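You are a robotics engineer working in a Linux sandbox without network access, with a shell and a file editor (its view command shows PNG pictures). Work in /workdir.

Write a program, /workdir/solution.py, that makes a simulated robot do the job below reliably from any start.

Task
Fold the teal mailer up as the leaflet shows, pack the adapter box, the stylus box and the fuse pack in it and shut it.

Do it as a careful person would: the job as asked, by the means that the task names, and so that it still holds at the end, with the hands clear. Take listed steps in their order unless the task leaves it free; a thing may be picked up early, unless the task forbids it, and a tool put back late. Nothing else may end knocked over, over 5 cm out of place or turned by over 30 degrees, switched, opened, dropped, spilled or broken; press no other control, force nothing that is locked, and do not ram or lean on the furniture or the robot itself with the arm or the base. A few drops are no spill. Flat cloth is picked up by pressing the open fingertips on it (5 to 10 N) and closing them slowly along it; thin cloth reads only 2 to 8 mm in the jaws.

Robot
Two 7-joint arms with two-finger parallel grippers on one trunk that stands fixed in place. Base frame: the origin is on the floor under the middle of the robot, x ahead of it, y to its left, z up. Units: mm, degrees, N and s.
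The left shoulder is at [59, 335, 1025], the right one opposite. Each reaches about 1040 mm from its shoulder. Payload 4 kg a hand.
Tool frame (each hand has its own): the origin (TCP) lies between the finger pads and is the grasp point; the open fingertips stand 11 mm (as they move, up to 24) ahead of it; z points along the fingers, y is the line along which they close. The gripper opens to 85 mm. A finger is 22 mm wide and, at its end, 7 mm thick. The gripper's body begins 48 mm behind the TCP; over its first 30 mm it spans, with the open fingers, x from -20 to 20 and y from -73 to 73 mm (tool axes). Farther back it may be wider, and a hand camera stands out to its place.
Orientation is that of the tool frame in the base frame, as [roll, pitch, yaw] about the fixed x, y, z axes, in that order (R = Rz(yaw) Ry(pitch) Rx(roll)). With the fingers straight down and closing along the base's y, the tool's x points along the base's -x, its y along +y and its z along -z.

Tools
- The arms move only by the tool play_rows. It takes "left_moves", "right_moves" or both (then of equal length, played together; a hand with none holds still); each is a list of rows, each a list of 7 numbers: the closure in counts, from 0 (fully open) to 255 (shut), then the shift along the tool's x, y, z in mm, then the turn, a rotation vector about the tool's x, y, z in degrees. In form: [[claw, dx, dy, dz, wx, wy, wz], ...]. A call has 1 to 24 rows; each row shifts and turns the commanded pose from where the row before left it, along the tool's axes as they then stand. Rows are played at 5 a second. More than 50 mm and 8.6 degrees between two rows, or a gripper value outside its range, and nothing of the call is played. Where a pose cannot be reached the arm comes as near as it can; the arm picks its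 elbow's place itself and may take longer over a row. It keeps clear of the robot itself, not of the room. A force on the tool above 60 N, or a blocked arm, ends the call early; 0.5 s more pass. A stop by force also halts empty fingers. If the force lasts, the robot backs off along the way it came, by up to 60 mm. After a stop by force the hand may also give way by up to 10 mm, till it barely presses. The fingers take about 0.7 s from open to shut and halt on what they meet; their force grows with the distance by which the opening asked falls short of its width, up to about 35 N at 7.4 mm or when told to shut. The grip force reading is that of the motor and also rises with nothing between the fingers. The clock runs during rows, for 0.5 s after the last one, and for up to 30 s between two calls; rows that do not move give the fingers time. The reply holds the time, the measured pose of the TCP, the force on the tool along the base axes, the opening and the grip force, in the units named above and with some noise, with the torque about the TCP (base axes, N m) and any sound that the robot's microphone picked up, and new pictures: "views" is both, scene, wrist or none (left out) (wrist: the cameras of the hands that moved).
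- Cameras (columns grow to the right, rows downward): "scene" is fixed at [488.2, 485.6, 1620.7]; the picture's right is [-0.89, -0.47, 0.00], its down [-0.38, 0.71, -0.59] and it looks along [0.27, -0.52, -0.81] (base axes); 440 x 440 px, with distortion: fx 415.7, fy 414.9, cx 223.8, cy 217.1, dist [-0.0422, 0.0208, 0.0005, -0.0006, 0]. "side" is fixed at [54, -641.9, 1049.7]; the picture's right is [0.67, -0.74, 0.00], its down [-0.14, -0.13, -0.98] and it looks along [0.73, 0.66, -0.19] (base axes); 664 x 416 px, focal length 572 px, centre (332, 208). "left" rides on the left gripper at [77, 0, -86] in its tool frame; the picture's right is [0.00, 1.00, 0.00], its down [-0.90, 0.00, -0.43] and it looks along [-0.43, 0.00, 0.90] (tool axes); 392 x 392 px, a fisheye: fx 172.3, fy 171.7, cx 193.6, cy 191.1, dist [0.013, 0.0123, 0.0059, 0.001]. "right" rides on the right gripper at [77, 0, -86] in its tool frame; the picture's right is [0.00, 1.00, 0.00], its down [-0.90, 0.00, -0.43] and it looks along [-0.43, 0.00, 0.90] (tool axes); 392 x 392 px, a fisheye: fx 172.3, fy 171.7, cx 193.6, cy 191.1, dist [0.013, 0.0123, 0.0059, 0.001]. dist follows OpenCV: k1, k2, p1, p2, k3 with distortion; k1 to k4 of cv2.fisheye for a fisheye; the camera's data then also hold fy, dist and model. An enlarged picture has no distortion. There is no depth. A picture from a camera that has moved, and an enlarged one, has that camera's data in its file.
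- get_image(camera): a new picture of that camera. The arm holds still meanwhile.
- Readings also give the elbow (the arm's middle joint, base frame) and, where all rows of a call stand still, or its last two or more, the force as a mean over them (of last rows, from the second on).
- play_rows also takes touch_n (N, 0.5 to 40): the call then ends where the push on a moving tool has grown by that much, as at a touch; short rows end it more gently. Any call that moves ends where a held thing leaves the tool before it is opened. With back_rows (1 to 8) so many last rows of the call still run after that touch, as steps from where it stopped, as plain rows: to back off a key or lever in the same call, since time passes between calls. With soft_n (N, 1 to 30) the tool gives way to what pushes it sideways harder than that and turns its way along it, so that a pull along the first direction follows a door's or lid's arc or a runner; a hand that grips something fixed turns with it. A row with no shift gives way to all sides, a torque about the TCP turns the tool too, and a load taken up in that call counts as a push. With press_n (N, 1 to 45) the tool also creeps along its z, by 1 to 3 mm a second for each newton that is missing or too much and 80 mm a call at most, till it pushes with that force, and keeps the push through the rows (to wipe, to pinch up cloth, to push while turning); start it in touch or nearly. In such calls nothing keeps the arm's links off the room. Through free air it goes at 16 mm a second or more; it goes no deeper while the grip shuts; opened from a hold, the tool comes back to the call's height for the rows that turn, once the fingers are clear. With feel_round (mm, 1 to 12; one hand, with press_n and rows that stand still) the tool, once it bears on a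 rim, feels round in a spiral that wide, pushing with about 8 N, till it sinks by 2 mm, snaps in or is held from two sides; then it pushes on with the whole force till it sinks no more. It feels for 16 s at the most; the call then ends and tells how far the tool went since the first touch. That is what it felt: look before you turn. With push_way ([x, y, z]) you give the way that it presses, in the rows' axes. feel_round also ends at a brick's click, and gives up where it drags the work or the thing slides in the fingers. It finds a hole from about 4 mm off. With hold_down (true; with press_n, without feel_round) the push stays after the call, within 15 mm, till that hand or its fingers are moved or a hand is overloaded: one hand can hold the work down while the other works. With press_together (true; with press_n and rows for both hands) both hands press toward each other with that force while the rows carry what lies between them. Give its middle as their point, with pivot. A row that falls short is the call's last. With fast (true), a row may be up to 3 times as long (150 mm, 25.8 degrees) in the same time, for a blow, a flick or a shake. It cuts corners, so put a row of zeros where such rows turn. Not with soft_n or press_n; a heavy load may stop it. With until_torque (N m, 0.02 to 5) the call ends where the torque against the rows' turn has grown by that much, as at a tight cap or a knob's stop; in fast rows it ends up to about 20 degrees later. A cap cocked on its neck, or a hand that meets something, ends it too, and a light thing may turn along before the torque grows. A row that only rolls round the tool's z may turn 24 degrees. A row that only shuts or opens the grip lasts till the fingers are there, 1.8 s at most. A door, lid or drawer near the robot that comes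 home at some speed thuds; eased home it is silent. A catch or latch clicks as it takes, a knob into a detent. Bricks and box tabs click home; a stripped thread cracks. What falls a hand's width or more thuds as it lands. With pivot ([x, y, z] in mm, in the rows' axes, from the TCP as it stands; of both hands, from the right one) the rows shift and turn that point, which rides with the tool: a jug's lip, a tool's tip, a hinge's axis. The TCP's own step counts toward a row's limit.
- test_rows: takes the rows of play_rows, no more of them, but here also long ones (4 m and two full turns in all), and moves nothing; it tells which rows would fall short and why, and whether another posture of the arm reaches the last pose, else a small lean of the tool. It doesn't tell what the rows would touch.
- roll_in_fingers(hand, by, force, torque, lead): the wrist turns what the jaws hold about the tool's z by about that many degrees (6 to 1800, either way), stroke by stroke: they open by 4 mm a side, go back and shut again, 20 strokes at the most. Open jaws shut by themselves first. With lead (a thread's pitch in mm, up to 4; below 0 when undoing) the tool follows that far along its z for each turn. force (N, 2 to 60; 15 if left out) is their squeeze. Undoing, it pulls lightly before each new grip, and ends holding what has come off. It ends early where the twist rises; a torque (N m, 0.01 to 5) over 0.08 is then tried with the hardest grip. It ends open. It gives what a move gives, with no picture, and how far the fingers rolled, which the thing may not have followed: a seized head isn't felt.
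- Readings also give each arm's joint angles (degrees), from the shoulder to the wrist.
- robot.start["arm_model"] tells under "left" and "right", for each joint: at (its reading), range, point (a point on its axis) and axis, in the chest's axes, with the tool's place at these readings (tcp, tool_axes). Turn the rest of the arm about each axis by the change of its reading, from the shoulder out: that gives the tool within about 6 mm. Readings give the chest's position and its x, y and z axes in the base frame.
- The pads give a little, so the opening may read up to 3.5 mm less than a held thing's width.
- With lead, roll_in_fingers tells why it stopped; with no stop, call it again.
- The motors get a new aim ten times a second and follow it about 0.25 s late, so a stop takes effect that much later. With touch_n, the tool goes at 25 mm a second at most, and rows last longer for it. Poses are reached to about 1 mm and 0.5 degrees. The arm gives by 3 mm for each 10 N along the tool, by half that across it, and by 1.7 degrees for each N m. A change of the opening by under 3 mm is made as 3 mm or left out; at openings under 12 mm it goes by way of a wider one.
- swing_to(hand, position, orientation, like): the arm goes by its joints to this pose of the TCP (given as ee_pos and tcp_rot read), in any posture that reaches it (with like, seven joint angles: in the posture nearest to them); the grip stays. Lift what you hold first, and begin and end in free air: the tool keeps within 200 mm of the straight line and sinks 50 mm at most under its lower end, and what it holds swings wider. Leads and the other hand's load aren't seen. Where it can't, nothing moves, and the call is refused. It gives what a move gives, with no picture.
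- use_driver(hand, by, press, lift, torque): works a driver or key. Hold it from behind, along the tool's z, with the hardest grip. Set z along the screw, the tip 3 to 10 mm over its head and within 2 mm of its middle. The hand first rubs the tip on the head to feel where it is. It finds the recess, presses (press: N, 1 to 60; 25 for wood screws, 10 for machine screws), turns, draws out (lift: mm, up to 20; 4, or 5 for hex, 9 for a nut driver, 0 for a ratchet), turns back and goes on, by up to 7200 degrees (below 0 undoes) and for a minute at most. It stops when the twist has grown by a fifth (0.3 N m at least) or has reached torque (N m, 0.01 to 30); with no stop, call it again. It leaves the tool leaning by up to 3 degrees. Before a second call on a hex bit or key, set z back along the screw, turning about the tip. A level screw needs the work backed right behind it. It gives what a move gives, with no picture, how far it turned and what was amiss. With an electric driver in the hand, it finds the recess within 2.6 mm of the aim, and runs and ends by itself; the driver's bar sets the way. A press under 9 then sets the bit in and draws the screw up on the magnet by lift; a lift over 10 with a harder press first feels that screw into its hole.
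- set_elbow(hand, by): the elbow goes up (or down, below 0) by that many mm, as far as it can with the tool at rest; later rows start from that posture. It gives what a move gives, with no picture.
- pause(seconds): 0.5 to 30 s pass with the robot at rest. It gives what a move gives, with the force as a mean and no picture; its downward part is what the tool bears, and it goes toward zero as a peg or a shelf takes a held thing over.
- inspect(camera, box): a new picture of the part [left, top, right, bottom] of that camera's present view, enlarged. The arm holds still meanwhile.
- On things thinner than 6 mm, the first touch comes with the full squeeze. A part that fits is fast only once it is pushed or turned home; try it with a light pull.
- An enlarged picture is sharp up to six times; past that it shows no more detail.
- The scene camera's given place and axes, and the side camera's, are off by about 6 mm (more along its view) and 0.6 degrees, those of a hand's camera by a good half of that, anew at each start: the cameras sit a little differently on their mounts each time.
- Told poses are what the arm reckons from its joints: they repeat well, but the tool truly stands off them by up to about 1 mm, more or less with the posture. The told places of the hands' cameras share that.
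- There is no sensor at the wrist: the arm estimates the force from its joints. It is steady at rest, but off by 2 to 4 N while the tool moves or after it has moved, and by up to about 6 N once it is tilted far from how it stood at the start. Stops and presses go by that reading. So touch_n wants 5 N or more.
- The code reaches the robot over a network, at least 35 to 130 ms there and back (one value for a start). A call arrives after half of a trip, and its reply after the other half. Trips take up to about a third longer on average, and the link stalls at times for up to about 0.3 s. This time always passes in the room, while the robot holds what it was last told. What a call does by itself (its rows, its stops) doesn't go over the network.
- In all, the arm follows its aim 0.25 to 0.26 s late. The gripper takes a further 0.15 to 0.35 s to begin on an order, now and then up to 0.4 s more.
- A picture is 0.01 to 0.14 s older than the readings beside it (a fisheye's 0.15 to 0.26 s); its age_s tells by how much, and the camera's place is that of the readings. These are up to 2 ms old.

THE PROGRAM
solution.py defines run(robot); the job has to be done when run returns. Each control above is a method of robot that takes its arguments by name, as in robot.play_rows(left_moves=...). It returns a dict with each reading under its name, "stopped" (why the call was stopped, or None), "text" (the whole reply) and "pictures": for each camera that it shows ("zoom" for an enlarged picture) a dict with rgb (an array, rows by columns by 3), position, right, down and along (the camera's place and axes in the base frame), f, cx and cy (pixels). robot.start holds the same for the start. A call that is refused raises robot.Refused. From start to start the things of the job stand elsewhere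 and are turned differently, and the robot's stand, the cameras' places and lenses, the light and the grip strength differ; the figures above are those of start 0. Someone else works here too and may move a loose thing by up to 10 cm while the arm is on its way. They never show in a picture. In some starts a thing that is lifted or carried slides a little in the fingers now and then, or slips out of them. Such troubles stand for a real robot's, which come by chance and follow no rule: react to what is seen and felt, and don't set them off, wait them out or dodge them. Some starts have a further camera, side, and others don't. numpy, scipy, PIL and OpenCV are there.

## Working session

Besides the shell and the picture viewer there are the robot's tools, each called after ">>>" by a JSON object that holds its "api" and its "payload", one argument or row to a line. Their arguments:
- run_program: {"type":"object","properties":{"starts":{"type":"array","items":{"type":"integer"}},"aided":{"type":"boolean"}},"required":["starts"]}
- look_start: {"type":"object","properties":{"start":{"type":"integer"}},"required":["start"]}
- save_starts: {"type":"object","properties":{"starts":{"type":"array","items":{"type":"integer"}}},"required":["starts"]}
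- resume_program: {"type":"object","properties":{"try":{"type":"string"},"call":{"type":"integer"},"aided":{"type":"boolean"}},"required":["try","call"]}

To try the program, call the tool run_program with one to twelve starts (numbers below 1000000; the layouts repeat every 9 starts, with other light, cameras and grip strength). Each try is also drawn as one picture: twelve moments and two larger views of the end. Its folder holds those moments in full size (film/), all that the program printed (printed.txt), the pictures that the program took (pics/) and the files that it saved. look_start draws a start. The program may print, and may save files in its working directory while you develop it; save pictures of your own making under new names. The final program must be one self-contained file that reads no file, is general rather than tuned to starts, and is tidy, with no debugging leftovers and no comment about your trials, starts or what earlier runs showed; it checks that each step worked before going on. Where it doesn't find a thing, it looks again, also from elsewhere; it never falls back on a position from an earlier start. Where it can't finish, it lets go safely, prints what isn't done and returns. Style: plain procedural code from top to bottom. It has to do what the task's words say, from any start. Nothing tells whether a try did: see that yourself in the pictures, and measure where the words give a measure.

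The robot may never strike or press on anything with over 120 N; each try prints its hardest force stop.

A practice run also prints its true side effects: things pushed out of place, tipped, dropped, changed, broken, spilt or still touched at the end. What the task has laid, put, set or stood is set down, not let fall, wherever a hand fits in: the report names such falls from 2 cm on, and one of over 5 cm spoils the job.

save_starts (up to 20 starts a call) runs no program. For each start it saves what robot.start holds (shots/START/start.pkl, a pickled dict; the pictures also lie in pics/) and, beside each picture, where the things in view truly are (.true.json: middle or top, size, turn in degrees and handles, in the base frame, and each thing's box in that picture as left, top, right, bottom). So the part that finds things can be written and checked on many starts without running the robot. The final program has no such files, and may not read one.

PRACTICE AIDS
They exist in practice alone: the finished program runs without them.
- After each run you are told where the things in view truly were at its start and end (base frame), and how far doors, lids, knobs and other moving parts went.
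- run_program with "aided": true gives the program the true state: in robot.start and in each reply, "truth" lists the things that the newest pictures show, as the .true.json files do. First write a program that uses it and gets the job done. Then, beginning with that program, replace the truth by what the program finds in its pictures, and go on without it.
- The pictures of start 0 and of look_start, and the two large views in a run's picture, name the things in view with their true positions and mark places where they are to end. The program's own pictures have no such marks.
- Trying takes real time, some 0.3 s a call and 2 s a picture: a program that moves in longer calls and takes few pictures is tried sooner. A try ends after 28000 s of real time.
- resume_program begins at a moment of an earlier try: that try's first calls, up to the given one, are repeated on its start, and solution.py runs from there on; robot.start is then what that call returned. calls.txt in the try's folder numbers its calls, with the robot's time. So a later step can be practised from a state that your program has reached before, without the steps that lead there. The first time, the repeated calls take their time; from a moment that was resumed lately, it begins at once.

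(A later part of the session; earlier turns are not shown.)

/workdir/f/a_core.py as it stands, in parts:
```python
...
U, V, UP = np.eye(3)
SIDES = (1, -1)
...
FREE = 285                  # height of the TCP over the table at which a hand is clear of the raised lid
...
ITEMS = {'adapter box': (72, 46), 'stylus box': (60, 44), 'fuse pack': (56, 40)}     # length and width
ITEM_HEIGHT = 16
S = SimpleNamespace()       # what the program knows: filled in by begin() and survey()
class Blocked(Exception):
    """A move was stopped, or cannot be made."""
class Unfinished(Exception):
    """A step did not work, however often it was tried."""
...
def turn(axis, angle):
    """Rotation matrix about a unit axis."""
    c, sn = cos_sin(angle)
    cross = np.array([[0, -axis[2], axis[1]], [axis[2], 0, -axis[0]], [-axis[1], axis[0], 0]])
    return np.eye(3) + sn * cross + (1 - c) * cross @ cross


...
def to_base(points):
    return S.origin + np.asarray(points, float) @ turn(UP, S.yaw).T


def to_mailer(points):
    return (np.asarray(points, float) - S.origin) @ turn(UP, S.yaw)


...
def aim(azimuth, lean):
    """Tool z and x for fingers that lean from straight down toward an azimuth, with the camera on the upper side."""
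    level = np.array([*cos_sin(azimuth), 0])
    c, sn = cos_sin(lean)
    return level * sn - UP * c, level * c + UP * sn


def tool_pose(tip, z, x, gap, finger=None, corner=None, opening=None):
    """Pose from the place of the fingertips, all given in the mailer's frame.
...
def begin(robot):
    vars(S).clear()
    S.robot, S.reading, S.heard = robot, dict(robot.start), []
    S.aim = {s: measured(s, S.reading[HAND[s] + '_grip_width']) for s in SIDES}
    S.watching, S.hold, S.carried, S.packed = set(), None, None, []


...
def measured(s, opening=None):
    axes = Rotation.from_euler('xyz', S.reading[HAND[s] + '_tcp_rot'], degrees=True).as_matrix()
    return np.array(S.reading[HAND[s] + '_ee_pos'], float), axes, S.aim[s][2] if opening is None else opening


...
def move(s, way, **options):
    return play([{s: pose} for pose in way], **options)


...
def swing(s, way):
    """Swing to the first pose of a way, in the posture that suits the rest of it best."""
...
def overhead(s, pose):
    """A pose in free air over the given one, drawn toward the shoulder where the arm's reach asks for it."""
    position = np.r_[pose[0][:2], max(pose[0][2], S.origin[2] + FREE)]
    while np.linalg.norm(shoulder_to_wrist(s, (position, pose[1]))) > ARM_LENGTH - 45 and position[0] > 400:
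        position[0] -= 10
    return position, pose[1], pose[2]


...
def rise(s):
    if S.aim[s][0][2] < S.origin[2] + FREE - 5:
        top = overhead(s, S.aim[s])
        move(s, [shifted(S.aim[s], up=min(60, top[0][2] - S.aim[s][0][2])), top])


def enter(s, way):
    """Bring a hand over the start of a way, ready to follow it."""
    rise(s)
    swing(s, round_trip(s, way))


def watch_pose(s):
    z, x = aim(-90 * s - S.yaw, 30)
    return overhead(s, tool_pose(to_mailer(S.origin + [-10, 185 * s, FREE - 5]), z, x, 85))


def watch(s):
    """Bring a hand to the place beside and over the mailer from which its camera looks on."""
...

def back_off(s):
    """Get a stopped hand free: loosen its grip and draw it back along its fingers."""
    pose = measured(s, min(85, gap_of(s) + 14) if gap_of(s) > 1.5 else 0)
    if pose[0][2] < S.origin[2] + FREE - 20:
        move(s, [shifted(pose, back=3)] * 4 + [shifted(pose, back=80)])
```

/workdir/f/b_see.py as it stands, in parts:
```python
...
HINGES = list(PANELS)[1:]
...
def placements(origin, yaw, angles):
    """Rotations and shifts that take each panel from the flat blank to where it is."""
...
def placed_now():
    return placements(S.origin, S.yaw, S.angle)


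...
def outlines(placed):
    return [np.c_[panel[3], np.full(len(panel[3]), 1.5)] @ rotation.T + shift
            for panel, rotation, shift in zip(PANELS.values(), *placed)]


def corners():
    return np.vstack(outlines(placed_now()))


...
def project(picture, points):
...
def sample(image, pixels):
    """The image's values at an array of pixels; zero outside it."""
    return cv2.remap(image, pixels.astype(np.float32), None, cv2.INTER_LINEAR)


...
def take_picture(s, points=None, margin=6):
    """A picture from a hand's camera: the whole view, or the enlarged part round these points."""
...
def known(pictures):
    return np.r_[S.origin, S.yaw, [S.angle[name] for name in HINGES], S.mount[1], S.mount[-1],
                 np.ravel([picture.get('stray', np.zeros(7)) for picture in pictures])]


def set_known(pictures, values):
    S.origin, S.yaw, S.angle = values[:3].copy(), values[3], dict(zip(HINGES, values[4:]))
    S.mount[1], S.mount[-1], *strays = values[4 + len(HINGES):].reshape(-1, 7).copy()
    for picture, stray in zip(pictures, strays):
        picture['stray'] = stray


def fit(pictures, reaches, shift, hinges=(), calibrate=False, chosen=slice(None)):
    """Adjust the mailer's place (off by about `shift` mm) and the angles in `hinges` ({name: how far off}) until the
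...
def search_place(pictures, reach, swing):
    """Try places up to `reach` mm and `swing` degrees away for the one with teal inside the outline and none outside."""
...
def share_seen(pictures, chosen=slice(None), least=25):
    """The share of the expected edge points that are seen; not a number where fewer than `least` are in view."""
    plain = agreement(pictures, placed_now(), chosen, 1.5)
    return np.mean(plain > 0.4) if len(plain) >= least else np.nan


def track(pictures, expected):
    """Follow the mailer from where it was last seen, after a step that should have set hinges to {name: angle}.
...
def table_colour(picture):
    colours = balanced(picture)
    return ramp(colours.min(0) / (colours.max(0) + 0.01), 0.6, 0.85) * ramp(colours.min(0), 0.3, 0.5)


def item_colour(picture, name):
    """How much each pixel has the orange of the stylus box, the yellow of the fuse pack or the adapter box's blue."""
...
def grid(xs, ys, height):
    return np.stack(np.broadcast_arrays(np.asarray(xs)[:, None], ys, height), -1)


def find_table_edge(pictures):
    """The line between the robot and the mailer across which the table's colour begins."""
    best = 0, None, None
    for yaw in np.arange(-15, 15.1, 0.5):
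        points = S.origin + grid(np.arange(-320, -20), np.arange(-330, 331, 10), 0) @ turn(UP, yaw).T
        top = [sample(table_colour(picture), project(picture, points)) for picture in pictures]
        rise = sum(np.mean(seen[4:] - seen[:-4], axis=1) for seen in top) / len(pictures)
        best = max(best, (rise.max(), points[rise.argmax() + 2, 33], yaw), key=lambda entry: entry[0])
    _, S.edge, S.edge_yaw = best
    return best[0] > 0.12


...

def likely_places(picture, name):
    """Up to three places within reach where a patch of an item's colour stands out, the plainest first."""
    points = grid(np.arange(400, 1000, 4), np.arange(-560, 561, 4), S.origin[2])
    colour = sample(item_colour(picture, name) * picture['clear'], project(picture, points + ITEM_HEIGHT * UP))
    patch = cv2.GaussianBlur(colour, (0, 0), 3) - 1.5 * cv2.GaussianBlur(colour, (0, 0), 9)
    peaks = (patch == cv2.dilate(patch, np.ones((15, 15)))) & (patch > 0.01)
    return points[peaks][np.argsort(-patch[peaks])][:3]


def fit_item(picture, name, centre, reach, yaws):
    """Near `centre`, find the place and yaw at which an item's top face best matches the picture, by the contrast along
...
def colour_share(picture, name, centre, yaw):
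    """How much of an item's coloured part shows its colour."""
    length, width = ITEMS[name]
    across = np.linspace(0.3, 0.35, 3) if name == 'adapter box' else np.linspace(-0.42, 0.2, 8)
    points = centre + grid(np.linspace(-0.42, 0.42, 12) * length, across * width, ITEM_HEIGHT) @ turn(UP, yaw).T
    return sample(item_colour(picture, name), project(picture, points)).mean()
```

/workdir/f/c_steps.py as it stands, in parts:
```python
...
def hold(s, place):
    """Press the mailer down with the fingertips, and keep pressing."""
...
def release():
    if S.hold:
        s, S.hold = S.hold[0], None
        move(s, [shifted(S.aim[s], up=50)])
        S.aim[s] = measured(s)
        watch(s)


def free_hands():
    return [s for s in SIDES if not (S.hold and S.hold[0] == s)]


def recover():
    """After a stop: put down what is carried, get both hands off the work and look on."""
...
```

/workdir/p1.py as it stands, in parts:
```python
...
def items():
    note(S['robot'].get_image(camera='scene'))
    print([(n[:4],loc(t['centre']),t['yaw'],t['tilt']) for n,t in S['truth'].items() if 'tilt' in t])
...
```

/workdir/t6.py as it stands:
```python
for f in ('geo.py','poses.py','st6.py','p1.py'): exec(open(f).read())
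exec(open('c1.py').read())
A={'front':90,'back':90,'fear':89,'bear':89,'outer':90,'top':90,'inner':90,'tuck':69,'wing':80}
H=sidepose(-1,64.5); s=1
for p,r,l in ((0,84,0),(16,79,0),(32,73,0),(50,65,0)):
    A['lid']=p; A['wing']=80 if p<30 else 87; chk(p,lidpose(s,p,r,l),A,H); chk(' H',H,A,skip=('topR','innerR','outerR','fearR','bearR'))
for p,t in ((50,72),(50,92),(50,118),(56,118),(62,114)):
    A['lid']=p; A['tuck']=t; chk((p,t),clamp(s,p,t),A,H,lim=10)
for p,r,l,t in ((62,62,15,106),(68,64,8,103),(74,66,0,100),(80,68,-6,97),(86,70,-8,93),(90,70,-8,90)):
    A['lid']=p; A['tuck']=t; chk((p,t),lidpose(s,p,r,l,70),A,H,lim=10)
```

```bash
cd /workdir/f; cat /tmp/t4.py; echo ------; cat /tmp/t6.py; echo -----; cat /tmp/t7.py; echo ----; cat dry.py
```

```text
exec(open('/workdir/f/env.py').read())
run=sys.argv[1]; show=[int(a) for a in sys.argv[2:]]
d=calibrated(run)
groups=[]
for i,p in enumerate(d['pics']):
    if i<12 or p['stack'][0]!='look': continue
    if groups and d['pics'][groups[-1][-1]]['call']==p['call']-1 and groups[-1][-1]==i-1: groups[-1].append(i)
    else: groups.append([i])
ims=[];lab=[];prev={}
for g in groups:
    p=d['pics'][g[-1]]; pics=[old(d,i) for i in g]; t=time.time(); H=p['hinges']
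    if p['stack'][2]=='lift_lid': S.angle[[n for n in HINGES if 'wing' in n and p['state']['angle'][n]>50][0]]=55
    A=tang(p); S.amiss=[]
    if H and H[0]=='back wall': H={'back wall':86,**{part(s,'back ear'):-12 for s in SIDES}} if A['back wall']>60 else {'back wall':32,H[2]:28}
    elif H and H[0]=='front wall': H={'front wall':86,**{part(s,'front ear'):-11 for s in SIDES}}
    elif H and 'ear' in H[0]: H={H[0]:88,H[1]:S.angle[H[1]]}
    elif H and 'outer' in H[0]: H={H[2]:24} if A[H[0]]<10 else {'front wall':89,'back wall':88,H[0]:90,H[1]:93,H[2]:86}
    elif H and 'wing' in H[0]: H={H[0]:-3} if len(H)==1 else {H[0]:87}
    elif H and H[0]=='tuck flap': H={H[0]:69}
    elif H: H={'lid':90,'tuck flap':89}
    else: H={}
    keep=S.origin,S.yaw,dict(S.angle)
    q=track(pics,H); note=' '.join(short(n)+'?' for n in S.amiss)+(f' m{S.margin:.0f}' if H else '')
    if q<.6:
        note=f'LOST {q:.2f}'; S.origin,S.yaw,S.angle=keep; search_place(pics,120,32); q=track(pics,H)
    c,y=tpose(p); A=tang(p)
    print(g,p['stack'][2][:6],f'q{q:.2f}',(S.origin-c)[:2],f'{S.yaw-y:.1f}',' '.join(f"{short(n)}{'*'*(n in H)}={S.angle[n]:.0f}/{A[n]:.0f}" for n in HINGES if n in H or abs(S.angle[n]-A[n]-prev.get(n,0))>2.5),note,f'{time.time()-t:.1f}s')
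    prev={n:S.angle[n]-A[n] if n in H or abs(S.angle[n]-A[n]-prev.get(n,0))>2.5 else prev.get(n,0) for n in HINGES}
    for s in SIDES:
        h=[part(s,n) for n in ('outer wall','wall top','inner wall','back ear','front ear')]
        if h[0] not in S.locked and S.angle[h[0]]>80: S.locked|=set(h); S.angle.update(zip(h,(89.7,93,86.3,89.3,89.3)))
    if len(S.locked)==10: S.locked|={'front wall','back wall'}; S.angle.update({'front wall':89.6,'back wall':89.4})
    for i,pic in zip(g,pics):
        if i in show: ims.append(overlay(pic,2,1.5)); lab.append(str(i))
if ims: sheet(ims,2,labels=lab)
------
exec(open('/workdir/f/env.py').read())
for run in sys.argv[1:]:
    d=calibrated(run); t=time.time()
    pics=[old(d,i) for i in (8,9)]; print(run,find_table_edge(pics),S.edge,S.edge_yaw,round(time.time()-t,1))
    for i,p in enumerate(d['pics']):
        fish=p['picture'].get('model'); hover=p['stack'][0]=='look_at_item'
        if not(fish or hover): continue
        pic=old(d,i); line=f"{i} {'H' if hover else 'F'}{pic['side']:+d} "
        for name in ITEMS:
            tr=p['truth'][name]; c=np.array(tr['centre'],float)-[0,0,8]
            if hover:
                if np.linalg.norm(c[:2]-p['picture']['hands'][pic['side']][0][:2])>40: continue
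                t=time.time(); sc,ce,ya=fit_item(pic,name,np.r_[c[:2]+[6,-7],S.origin[2]],24,np.arange(0,360,6))
                line+=f"{name[:4]} {sc:.2f} {(ce-c)[:2]} {wrap(ya-tr['yaw'],180):.1f} col {colour_share(pic,name,ce,ya):.2f} {time.time()-t:.1f}s"
            else:
                L=likely_places(pic,name); e=[np.linalg.norm((q-c)[:2]) for q in L]
                line+=f"| {name[:4]} {'vis' if in_view(pic,c[None]+[0,0,16])[0] else '---'} {np.round(e).astype(int)} "
        print(line)
-----
exec(open('/workdir/f/env.py').read())
ims=[]
for run in sys.argv[1:]:
    d=calibrated(run); print(run,{s:S.mount[s][:6]*[1,1,1,10,10,10] for s in SIDES})
    M=dict(S.mount)
    for i,p in enumerate(d['pics']):
        if p['stack'][0]!='look_at_item': continue
        pic=old(d,i)
        for name in ITEMS:
            tr=p['truth'][name]; c=np.array(tr['centre'],float)-[0,0,8]
            if np.linalg.norm(c[:2]-p['picture']['hands'][pic['side']][0][:2])>40: continue
            S.mount={s:np.zeros(7) for s in SIDES}
            sc0,ce0,ya=fit_item(pic,name,np.r_[c[:2]+[6,-7],S.origin[2]],24,np.arange(0,360,6))
            S.mount=dict(M)
            sc,ce,ya=fit_item(pic,name,np.r_[c[:2]+[6,-7],S.origin[2]],24,np.arange(0,360,6))
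            print(i,pic['side'],name[:4],f'{sc:.2f}','base',(ce-c)[:2],'tool',((ce-c)*[1,1,0]@pic['tool'])[:2],'uncal',((ce0-c)*[1,1,0]@pic['tool'])[:2],'az',round(np.degrees(np.arctan2(pic['tool'][1,0],pic['tool'][0,0]))))
            L,W=ITEMS[name]; o=ce+np.array([[L/2,W/2,16],[L/2,-W/2,16],[-L/2,-W/2,16],[-L/2,W/2,16]])@turn(UP,ya).T
            px=project(pic,o); im=cv2.resize(pic['rgb'],None,fx=2,fy=2,interpolation=cv2.INTER_CUBIC)
            for q in px: cv2.circle(im,tuple(np.round((q*2+.5)*16).astype(int)),40,(255,0,0),-1,cv2.LINE_AA,4)
            m=np.clip((px.mean(0)*2).astype(int)-170,0,784-340); ims.append(im[m[1]:m[1]+340,m[0]:m[0]+340])
sheet(ims[:12],4)
----
# kinematic dry run: python3 dry.py layout [y x]
import sys,pickle,numpy as np,builtins,time,json,glob
F='/workdir/f/'
exec(''.join(open(F+n).read() for n in ('a_core.py','b_see.py','c_steps.py')))
k=int(sys.argv[1]); st=pickle.load(open(f'/workdir/shots/{k}/start.pkl','rb'))
T={}
for f in glob.glob(f'/workdir/shots/{k}/pics/*.true.json')+glob.glob(f'/workdir/shots/{k+9}/pics/*.true.json'):
    for t in json.load(open(f))['things']: T[t['name']]=t
LIM=np.array([175,126,175,145,175,117,175])
def where():
    f=sys._getframe(2); n=[]
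    while f and len(n)<2:
        if f.f_code.co_name not in ('play','move','swing','enter','<lambda>','call','repeat','fold'): n.append(f'{f.f_code.co_name}:{f.f_lineno}')
        f=f.f_back
    return n
class Fake:
    Refused=KeyError; start=st; n=0; swings=0; rows=0
    def __init__(s): s.q={h:np.array(st[HAND[h]+'_joint angles'],float) for h in SIDES}; s.w={h:85 for h in SIDES}; s.p={}
    def reply(s):
        s.n+=1; r={'stopped':None,'clock':0}
        for h in s.p: n=HAND[h]; r.update({n+'_ee_pos':s.p[h][0],n+'_tcp_rot':Rotation.from_matrix(s.p[h][1]).as_euler('xyz',degrees=True),n+'_ft_force':[0,0,10],n+'_grip_width':max(3,s.w[h]+7.5 if s.w[h]<80 else 85),n+'_joint angles':s.q[h]})
        return r
    def pause(s,**k): return s.reply()
    def swing_to(s,hand,position,orientation,like):
        h=1 if hand=='left' else -1; s.swings+=1
        s.q[h]=np.array(like); s.p[h]=(np.array(position),Rotation.from_euler('xyz',orientation,degrees=True).as_matrix()); return s.reply()
    def play_rows(s,**k):
        for h in SIDES:
            worst=(99,)
            for r in k.get(HAND[h]+'_moves',[]):
                assert np.linalg.norm(r[1:4])<=50 and np.linalg.norm(r[4:])<=8.6; s.rows+=1
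                p,R=s.p[h]; s.p[h]=(p+R@np.array(r[1:4]),R@Rotation.from_rotvec(np.radians(r[4:7])).as_matrix()); s.w[h]=85-r[0]/3
                s.q[h],e=follow(h,s.q[h],s.p[h],3); worst=min(worst,(min((LIM-np.abs(s.q[h])).min(),s.q[h][3])-e*1e3,np.round(s.q[h]).astype(int).tolist()))
            if worst[0]<10: print('  tight',where(),HAND[h],round(worst[0]),worst[1])
        return s.reply()
def survey():
    m=T['teal mailer']; S.origin=np.array([*m['centre'][:2],740.]); S.yaw=wrap(m['yaw']+90,180); S.felt=False; S.angle={n:0. for n in PANELS}
    for place in SURVEY:
        for s in SIDES: swing(s,[survey_pose(s,*place)])
    for s in SIDES: watch(s)
    S.item={n:(np.array(T[n]['centre'])-[0,0,8.],T[n]['yaw']) for n in ITEMS}; S.edge=np.array([522. if k==0 else 479,0,740]); S.edge_yaw=0
def set_table_height(z): pass
def look(h=()):
    for n in h[:1]:
        S.angle[n]=32 if n=='back wall' and S.angle[n]==0 else 0 if 'wing' in n and S.angle[n]==55 else 88
        if 'outer' in n:
            if S.angle[h[2]]==0: S.angle[n]=0; S.angle[h[2]]=30
            else: S.angle.update({q:90 for q in h})
_push=push_square
def push_square():
    _push(); e=square_way()[2]; S.origin=np.array([S.edge[0]+e-55.4,S.origin[1]+1.5*S.yaw,740]); S.yaw=0.
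    if len(sys.argv)>2: S.origin[1]=float(sys.argv[2]); S.origin[0]=float(sys.argv[3]); S.edge[0]=S.origin[0]-96
    print('squared',S.origin)
def find_item(n): pass
def look_at_item(s,n): return True
def is_bare(p,shape,own): return shape[0][1]<310
def take_picture(*a): pass
if len(sys.argv)>4:
    exec(open(F+'c_steps.py').read().split('def fold_box')[1].split('# ------')[0].join(['def fold_box','']).replace('-1 if S.origin[1] >= 0 else 1',sys.argv[4]))
    def make_room(z): pass
    def pack(n): pass
_rel=relocate
def relocate(name,spot,yaw,via=()): print('relocate',name,S.item[name][0],'->',spot.round()); _rel(name,spot,yaw,via)
_pick=pick_up
def pick_up(s,name,az,lean,w,d): print('  pick',name,round(wrap(az)),lean,w); return _pick(s,name,az,lean,w,d)
robot=Fake(); t=time.time(); run(robot); print('layout',k,'calls',robot.n,'swings',robot.swings,'rows',robot.rows,round(time.time()-t))
```

```bash
cd /workdir/f; cp a_core.py /tmp/a_core_ctx8.py; cp b_see.py /tmp/b_see_ctx8.py; cp c_steps.py /tmp/c_steps_ctx8.py; cp dev.py /tmp/dev_ctx8.py
python3 - <<'EOF'
import re
a=open('a_core.py').read()
a=a.replace("""    S.watching, S.hold, S.carried, S.packed = set(), None, None, []
""","""    S.watching, S.hold, S.carried, S.item, S.locked, S.felt = set(), None, None, {}, set(), False
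""")
a=a.replace("""def watch_pose(s):
    z, x = aim(-90 * s - S.yaw, 30)
    return overhead(s, tool_pose(to_mailer(S.origin + [-10, 185 * s, FREE - 5]), z, x, 85))
""","""def view_pose(s, ahead, aside, azimuth, lean, height=FREE - 5):
    \"\"\"A pose to look from, placed from the mailer along the base's axes.\"\"\"
    z, x = aim(azimuth * s - S.yaw, lean)
    return tool_pose(to_mailer(S.origin + [ahead, aside * s, height]), z, x, 85)


def watch_pose(s):
    return overhead(s, view_pose(s, -10, 185, -90, 30))
""")
a=a.replace("""def back_off(s):""","""def free_hands():
    return [s for s in SIDES if not (S.hold and S.hold[0] == s)]


def back_off(s):""")
open('a_core.py','w').write(a)

b=open('b_see.py').read()
b=b.replace("""    best = 0, None, None
    for yaw in np.arange(-15, 15.1, 0.5):
        points = S.origin + grid(np.arange(-320, -20), np.arange(-330, 331, 10), 0) @ turn(UP, yaw).T
        top = [sample(table_colour(picture), project(picture, points)) for picture in pictures]
""","""    best, colours = (0, None, None), [table_colour(picture) for picture in pictures]
    for yaw in np.arange(-15, 15.1, 0.5):
        points = S.origin + grid(np.arange(-320, -20), np.arange(-330, 331, 10), 0) @ turn(UP, yaw).T
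        top = [sample(colour, project(picture, points)) for picture, colour in zip(pictures, colours)]
""")
b+='''

# ---------------------------------------------------------------- looking

FIRST_LOOK = (610, 0, 740)      # the middle of the space that is searched for the blank
VIEWS = ((-40, 190, 0, 22), (-10, 190, -140, 5), (40, 320, 0, 35))      # other places to look from, for view_pose()


def look_from(view):
    for s in free_hands():
        rise(s)
        swing(s, [overhead(s, view_pose(s, *view))])


def watch_all():
    for s in free_hands():
        watch(s)


def calibrate(pictures):
    """Fit the flat blank and the cameras' mounts together.  Tells whether the pictures bear the result out."""
    S.mount = {s: np.zeros(7) for s in SIDES}
    fit(pictures, (10, 5, 3, 2), 50, calibrate=True)
    return share_seen(pictures) > 0.7


def survey():
    """Find the blank, learn from several views of it how the cameras sit, and find the table's edge and the items."""
    for view in (None, *VIEWS):
        S.origin, S.yaw, S.angle = np.array(FIRST_LOOK, float), 0, dict.fromkeys(HINGES, 0)
        S.mount = {s: np.zeros(7) for s in SIDES}
        if view:
            look_from(view)
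        search_place([take_picture(s) for s in SIDES], 240, 44)
        pictures = []
        for other in VIEWS[:2]:
            look_from(other)
            pictures += [take_picture(s, corners()) for s in SIDES]
        if not calibrate(pictures):
            continue
        for s in SIDES:
            low = view_pose(s, 0, 150, 90, -7, 90)
            enter(s, [low])
            move(s, [low])
            pictures.append(take_picture(s, corners()))
            watch(s)
        watched = [take_picture(s, corners()) for s in SIDES]
        if not calibrate(pictures + watched):
            continue
        for picture in watched:
            S.mount[picture['side']] += picture['stray']
        if find_table_edge([take_picture(s) for s in SIDES]):
            return find_items(ITEMS)
    raise Unfinished('find the blank and the edge of the table')


def set_table_height(height):
    """Take the table's height as the fingers feel it, and keep the cameras in agreement with that."""
    for s in SIDES:
        S.mount[s][:3] += (height - S.origin[2]) * UP @ watch_pose(s)[1]
    S.origin = np.r_[S.origin[:2], height]


def see_mailer(sides, expected):
    """Bring the mailer's place and folds up to date, searching round about if it is not where it was.  `expected` holds
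    the angles that the last step should have left.  Tells whether the mailer is seen."""
    before, results = known([]), [(0.45, None)]
    for searching in (False, True):
        set_known([], before)
        if searching:
            search_place([take_picture(s) for s in sides], 120, 32)
        region = np.vstack([corners(), *outlines(placements(S.origin, S.yaw, {**S.angle, **expected}))])
        results.append((track([take_picture(s, region) for s in sides], expected), known([])))
        if results[-1][0] > 0.7:
            break
    best = max(results, key=lambda result: result[0])[1]
    set_known([], before if best is None else best)
    return best is not None


def glance(sides=None):
    """Look at the mailer within a step, with the hands that are watching.  Gives how far its corners have moved."""
    before, sides = outlines(placed_now())[0], sides or sorted(S.watching)
    if sides and not see_mailer(sides, {}):
        raise Blocked('the mailer is not to be seen')
    return np.linalg.norm(outlines(placed_now())[0] - before, axis=1).max()


def look(expected):
    """Look at the mailer after a step, from elsewhere too if need be."""
    watch_all()
    for view in (None, *VIEWS):
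        if view:
            release()
            look_from(view)
        if see_mailer(free_hands(), expected):
            return watch_all()
    raise Unfinished('find the mailer again')


def standing(point):
    """The point on the table, or on the mailer's bottom, under the given one."""
    u, v, _ = to_mailer(point)
    return to_base([u, v, 3 if abs(u) < 50 and abs(v) < 90 else 0])


def see_item(s, name, place, least_colour):
    """Look closely at a place for an item, and note where it lies if it is there."""
    picture = take_picture(s, place + grid((-70, 70), (-70, 70), ITEM_HEIGHT).reshape(-1, 3))
    score, centre, yaw = fit_item(picture, name, standing(place), 30, np.arange(0, 360, 6))
    found = score > 1.15 and colour_share(picture, name, centre, yaw) >= least_colour
    if found:
        S.item[name] = centre, yaw
    return found


def item_is_at(name, place, least_colour):
    nearest = sorted(free_hands(), key=lambda s: np.linalg.norm(measured(s)[0] - place))
    return any(see_item(s, name, place, least_colour) for s in nearest)


def find_items(names):
    """Look for items where they were last seen, then wherever their colours show, then from other viewpoints."""
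    missing = list(names)
    for view in (None, *VIEWS):
        if view:
            look_from(view)
        missing = [name for name in missing if not (name in S.item and item_is_at(name, S.item[name][0], 0))]
        pictures = [take_picture(s) for s in free_hands() if missing]
        missing = [name for name in missing
                   if not any(item_is_at(name, place, 0.3) for place in likely_places(pictures, name))]
        if not missing:
            return watch_all()
    raise Unfinished(f'find the {missing[0]}')


'''
b=b.replace('''def likely_places(picture, name):
    """Up to three places within reach where a patch of an item's colour stands out, the plainest first."""
    points = grid(np.arange(400, 1000, 4), np.arange(-560, 561, 4), S.origin[2])
    colour = sample(item_colour(picture, name) * picture['clear'], project(picture, points + ITEM_HEIGHT * UP))
    patch = cv2.GaussianBlur(colour, (0, 0), 3) - 1.5 * cv2.GaussianBlur(colour, (0, 0), 9)
    peaks = (patch == cv2.dilate(patch, np.ones((15, 15)))) & (patch > 0.01)
    return points[peaks][np.argsort(-patch[peaks])][:3]
''','''def likely_places(pictures, name):
    """Up to three places on the table where a patch of an item's colour stands out, the plainest first."""
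    points = np.r_[S.edge[:2], S.origin[2]] + grid(np.arange(0, 520, 4), np.arange(-600, 601, 4), 0) @ turn(UP, S.edge_yaw).T
    colour = sum(sample(item_colour(picture, name) * picture['clear'], project(picture, points + ITEM_HEIGHT * UP))
                 for picture in pictures)
    patch = cv2.GaussianBlur(colour, (0, 0), 3) - 1.5 * cv2.GaussianBlur(colour, (0, 0), 9)
    peaks = (patch == cv2.dilate(patch, np.ones((15, 15)))) & (patch > 0.01)
    return points[peaks][np.argsort(-patch[peaks])][:3]
''')
open('b_see.py','w').write(b)
EOF
grep -n "side\b" /workdir/runs/063_start4/log.txt | head -5; grep -n "roll_side" /workdir/runs/063_start4/log.txt | cut -c1-170 | sed -n 1,60p
```

```text
196:=== lift the left side panel (call 162)
211:#175 450s swing lift_side:745 l -27,196,285 F -1,0,0 w85 | 
221:=== lock the left side wall (call 183)
222:#184 475s swing roll_side:769 l 0,259,284 F -1,1,2 w85 | 
223:#185 478s play_ roll_side:771 l -1,226,27 F -2,1,1 w0 | liw=26
222:#184 475s swing roll_side:769 l 0,259,284 F -1,1,2 w85 | 
223:#185 478s play_ roll_side:771 l -1,226,27 F -2,1,1 w0 | liw=26
224:#186 481s play_ roll_side:772 l 0,120,113 F 0,-2,4 w58 | liw=48 lwt=14 low=72
225:#187 484s play_ roll_side:773 l 5,86,83 F 2,-1,4 w46 | liw=79 low=88
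226:#188 486s play_ roll_side:774 l 10,84,54 F 0,2,3 w34 | liw=132 lwt=12
227:#189 488s play_ roll_side:775 l 9,86,52 F -4,-3,-2 w22 | liw=134 lwt=26
228:#190 489s play_ roll_side:776 l 11,87,59 F -3,0,3 w18 STOP row 5 (left hand): the held thing left the tool; the commanded p | lwt=31
229:#191 490s play_ roll_side:776 l 11,88,59 F -1,-2,2 w16 | liw=130 lwt=36
230:#192 493s play_ roll_side:777 l 15,90,37 F -4,-4,12 w12 | liw=121 lwt=56
231:#193 494s play_ roll_side:779 l 15,90,36 F -7,-2,23 w13 | liw=110 lwt=68
232:#194 495s play_ roll_side:779 l 15,90,35 F -9,-1,30 w12 | 
233:#195 497s play_ roll_side:779 l 15,91,36 F -4,0,4 w11 STOP row 2 (left hand): the held thing left the tool; the commanded p | liw=114 lwt=65
234:#196 498s play_ roll_side:779 l 16,90,35 F -14,4,40 w12 | liw=110 lwt=69
235:#197 499s play_ roll_side:779 l 16,90,35 F -17,5,47 w12 | 
236:#198 501s play_ roll_side:783 l -23,88,91 F 0,1,3 w28 | liw=75 lwt=38 low=83
242:#203 518s swing roll_side:769 l 5,140,285 F -1,-1,3 w85 | 
243:#204 520s play_ roll_side:771 l 5,131,96 F -1,2,2 w85 | low=52
244:#205 521s play_ roll_side:772 l 7,116,80 F 2,0,3 w85 | 
245:#206 524s play_ roll_side:773 l 5,87,82 F 0,0,3 w45 | low=88
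246:#207 527s play_ roll_side:774 l 10,84,53 F -3,-1,5 w34 | liw=99 lwt=48
247:#208 529s play_ roll_side:775 l 11,88,54 F -2,-3,4 w19 | liw=115 lwt=50
248:#209 531s play_ roll_side:776 l 11,90,58 F 2,-2,1 w12 | liw=122 lwt=53
249:#210 533s play_ roll_side:777 l 14,91,35 F -4,-5,10 w12 | liw=106 lwt=74
250:#211 534s play_ roll_side:779 l 14,91,33 F -8,-2,21 w11 <heard=click> | liw=90 lwt=91 bw=88
251:#212 535s play_ roll_side:779 l 14,91,33 F -9,-2,27 w11 | liw=86 lwt=95
252:#213 536s play_ roll_side:779 l 14,91,33 F -11,-1,32 w11 | 
253:#214 537s play_ roll_side:779 l 14,90,32 F -13,0,38 w11 | 
254:#215 540s play_ roll_side:783 l -26,89,90 F -1,0,2 w28 | 
295:#248 622s swing roll_side:769 r 1,-259,285 F -1,1,0 w85 | 
296:#249 624s play_ roll_side:771 r 0,-226,26 F 0,0,1 w0 | riw=25
297:#250 628s play_ roll_side:772 r 2,-120,113 F 1,0,0 w58 | rfe=88 rwt=16 row=70 riw=48
298:#251 630s play_ roll_side:773 r 5,-86,83 F 2,0,2 w44 | row=89 riw=78
299:#252 632s play_ roll_side:774 r 10,-84,53 F 0,0,0 w33 | rwt=14 riw=131
300:#253 634s play_ roll_side:775 r 10,-86,52 F 0,3,-3 w22 | rwt=25 riw=134
301:#254 636s play_ roll_side:776 r 10,-89,56 F 0,3,-5 w16 | rwt=38 riw=130
302:#255 638s play_ roll_side:777 r 17,-90,37 F 0,2,5 w13 | rwt=54 riw=123
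303:#256 640s play_ roll_side:779 r 17,-91,36 F -3,2,18 w13 | 
304:#257 641s play_ roll_side:779 r 17,-91,36 F -6,1,24 w13 | rwt=58 riw=119
305:#258 642s play_ roll_side:779 r 17,-91,35 F -8,0,29 w13 | rwt=63 riw=115
306:#259 642s play_ roll_side:779 r 17,-91,35 F -10,-1,36 w14 | rwt=70 riw=108
307:#260 645s play_ roll_side:783 r -23,-88,92 F 2,0,-1 w28 | rwt=35 row=84 riw=74
313:#265 663s swing roll_side:769 r 4,-141,285 F 2,0,0 w85 | 
314:#266 664s play_ roll_side:771 r 4,-130,95 F 2,0,-1 w85 | row=52
315:#267 665s play_ roll_side:772 r 6,-115,79 F 2,0,-1 w85 | 
316:#268 667s play_ roll_side:773 r 4,-87,82 F 2,-1,1 w46 | rfe=89 row=86
317:#269 670s play_ roll_side:774 r 9,-85,53 F 0,0,-1 w32 | rwt=46 riw=103
318:#270 673s play_ roll_side:775 r 11,-88,54 F 2,1,-1 w19 | row=90 riw=118
319:#271 675s play_ roll_side:776 r 11,-89,59 F 2,3,-2 w12 | rwt=50 riw=124
320:#272 677s play_ roll_side:777 r 14,-91,36 F 0,3,7 w12 | rwt=65 riw=115
321:#273 678s play_ roll_side:779 r 14,-90,33 F -4,2,16 w11 <heard=click> | rwt=89 riw=91
322:#274 679s play_ roll_side:779 r 14,-90,32 F -5,1,22 w11 | rwt=93 riw=87
323:#275 680s play_ roll_side:779 r 14,-90,32 F -7,0,27 w11 | 
324:#276 681s play_ roll_side:779 r 14,-89,32 F -10,-1,34 w11 | 
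325:#277 684s play_ roll_side:783 r -25,-87,90 F 1,0,-1 w28 | 
```

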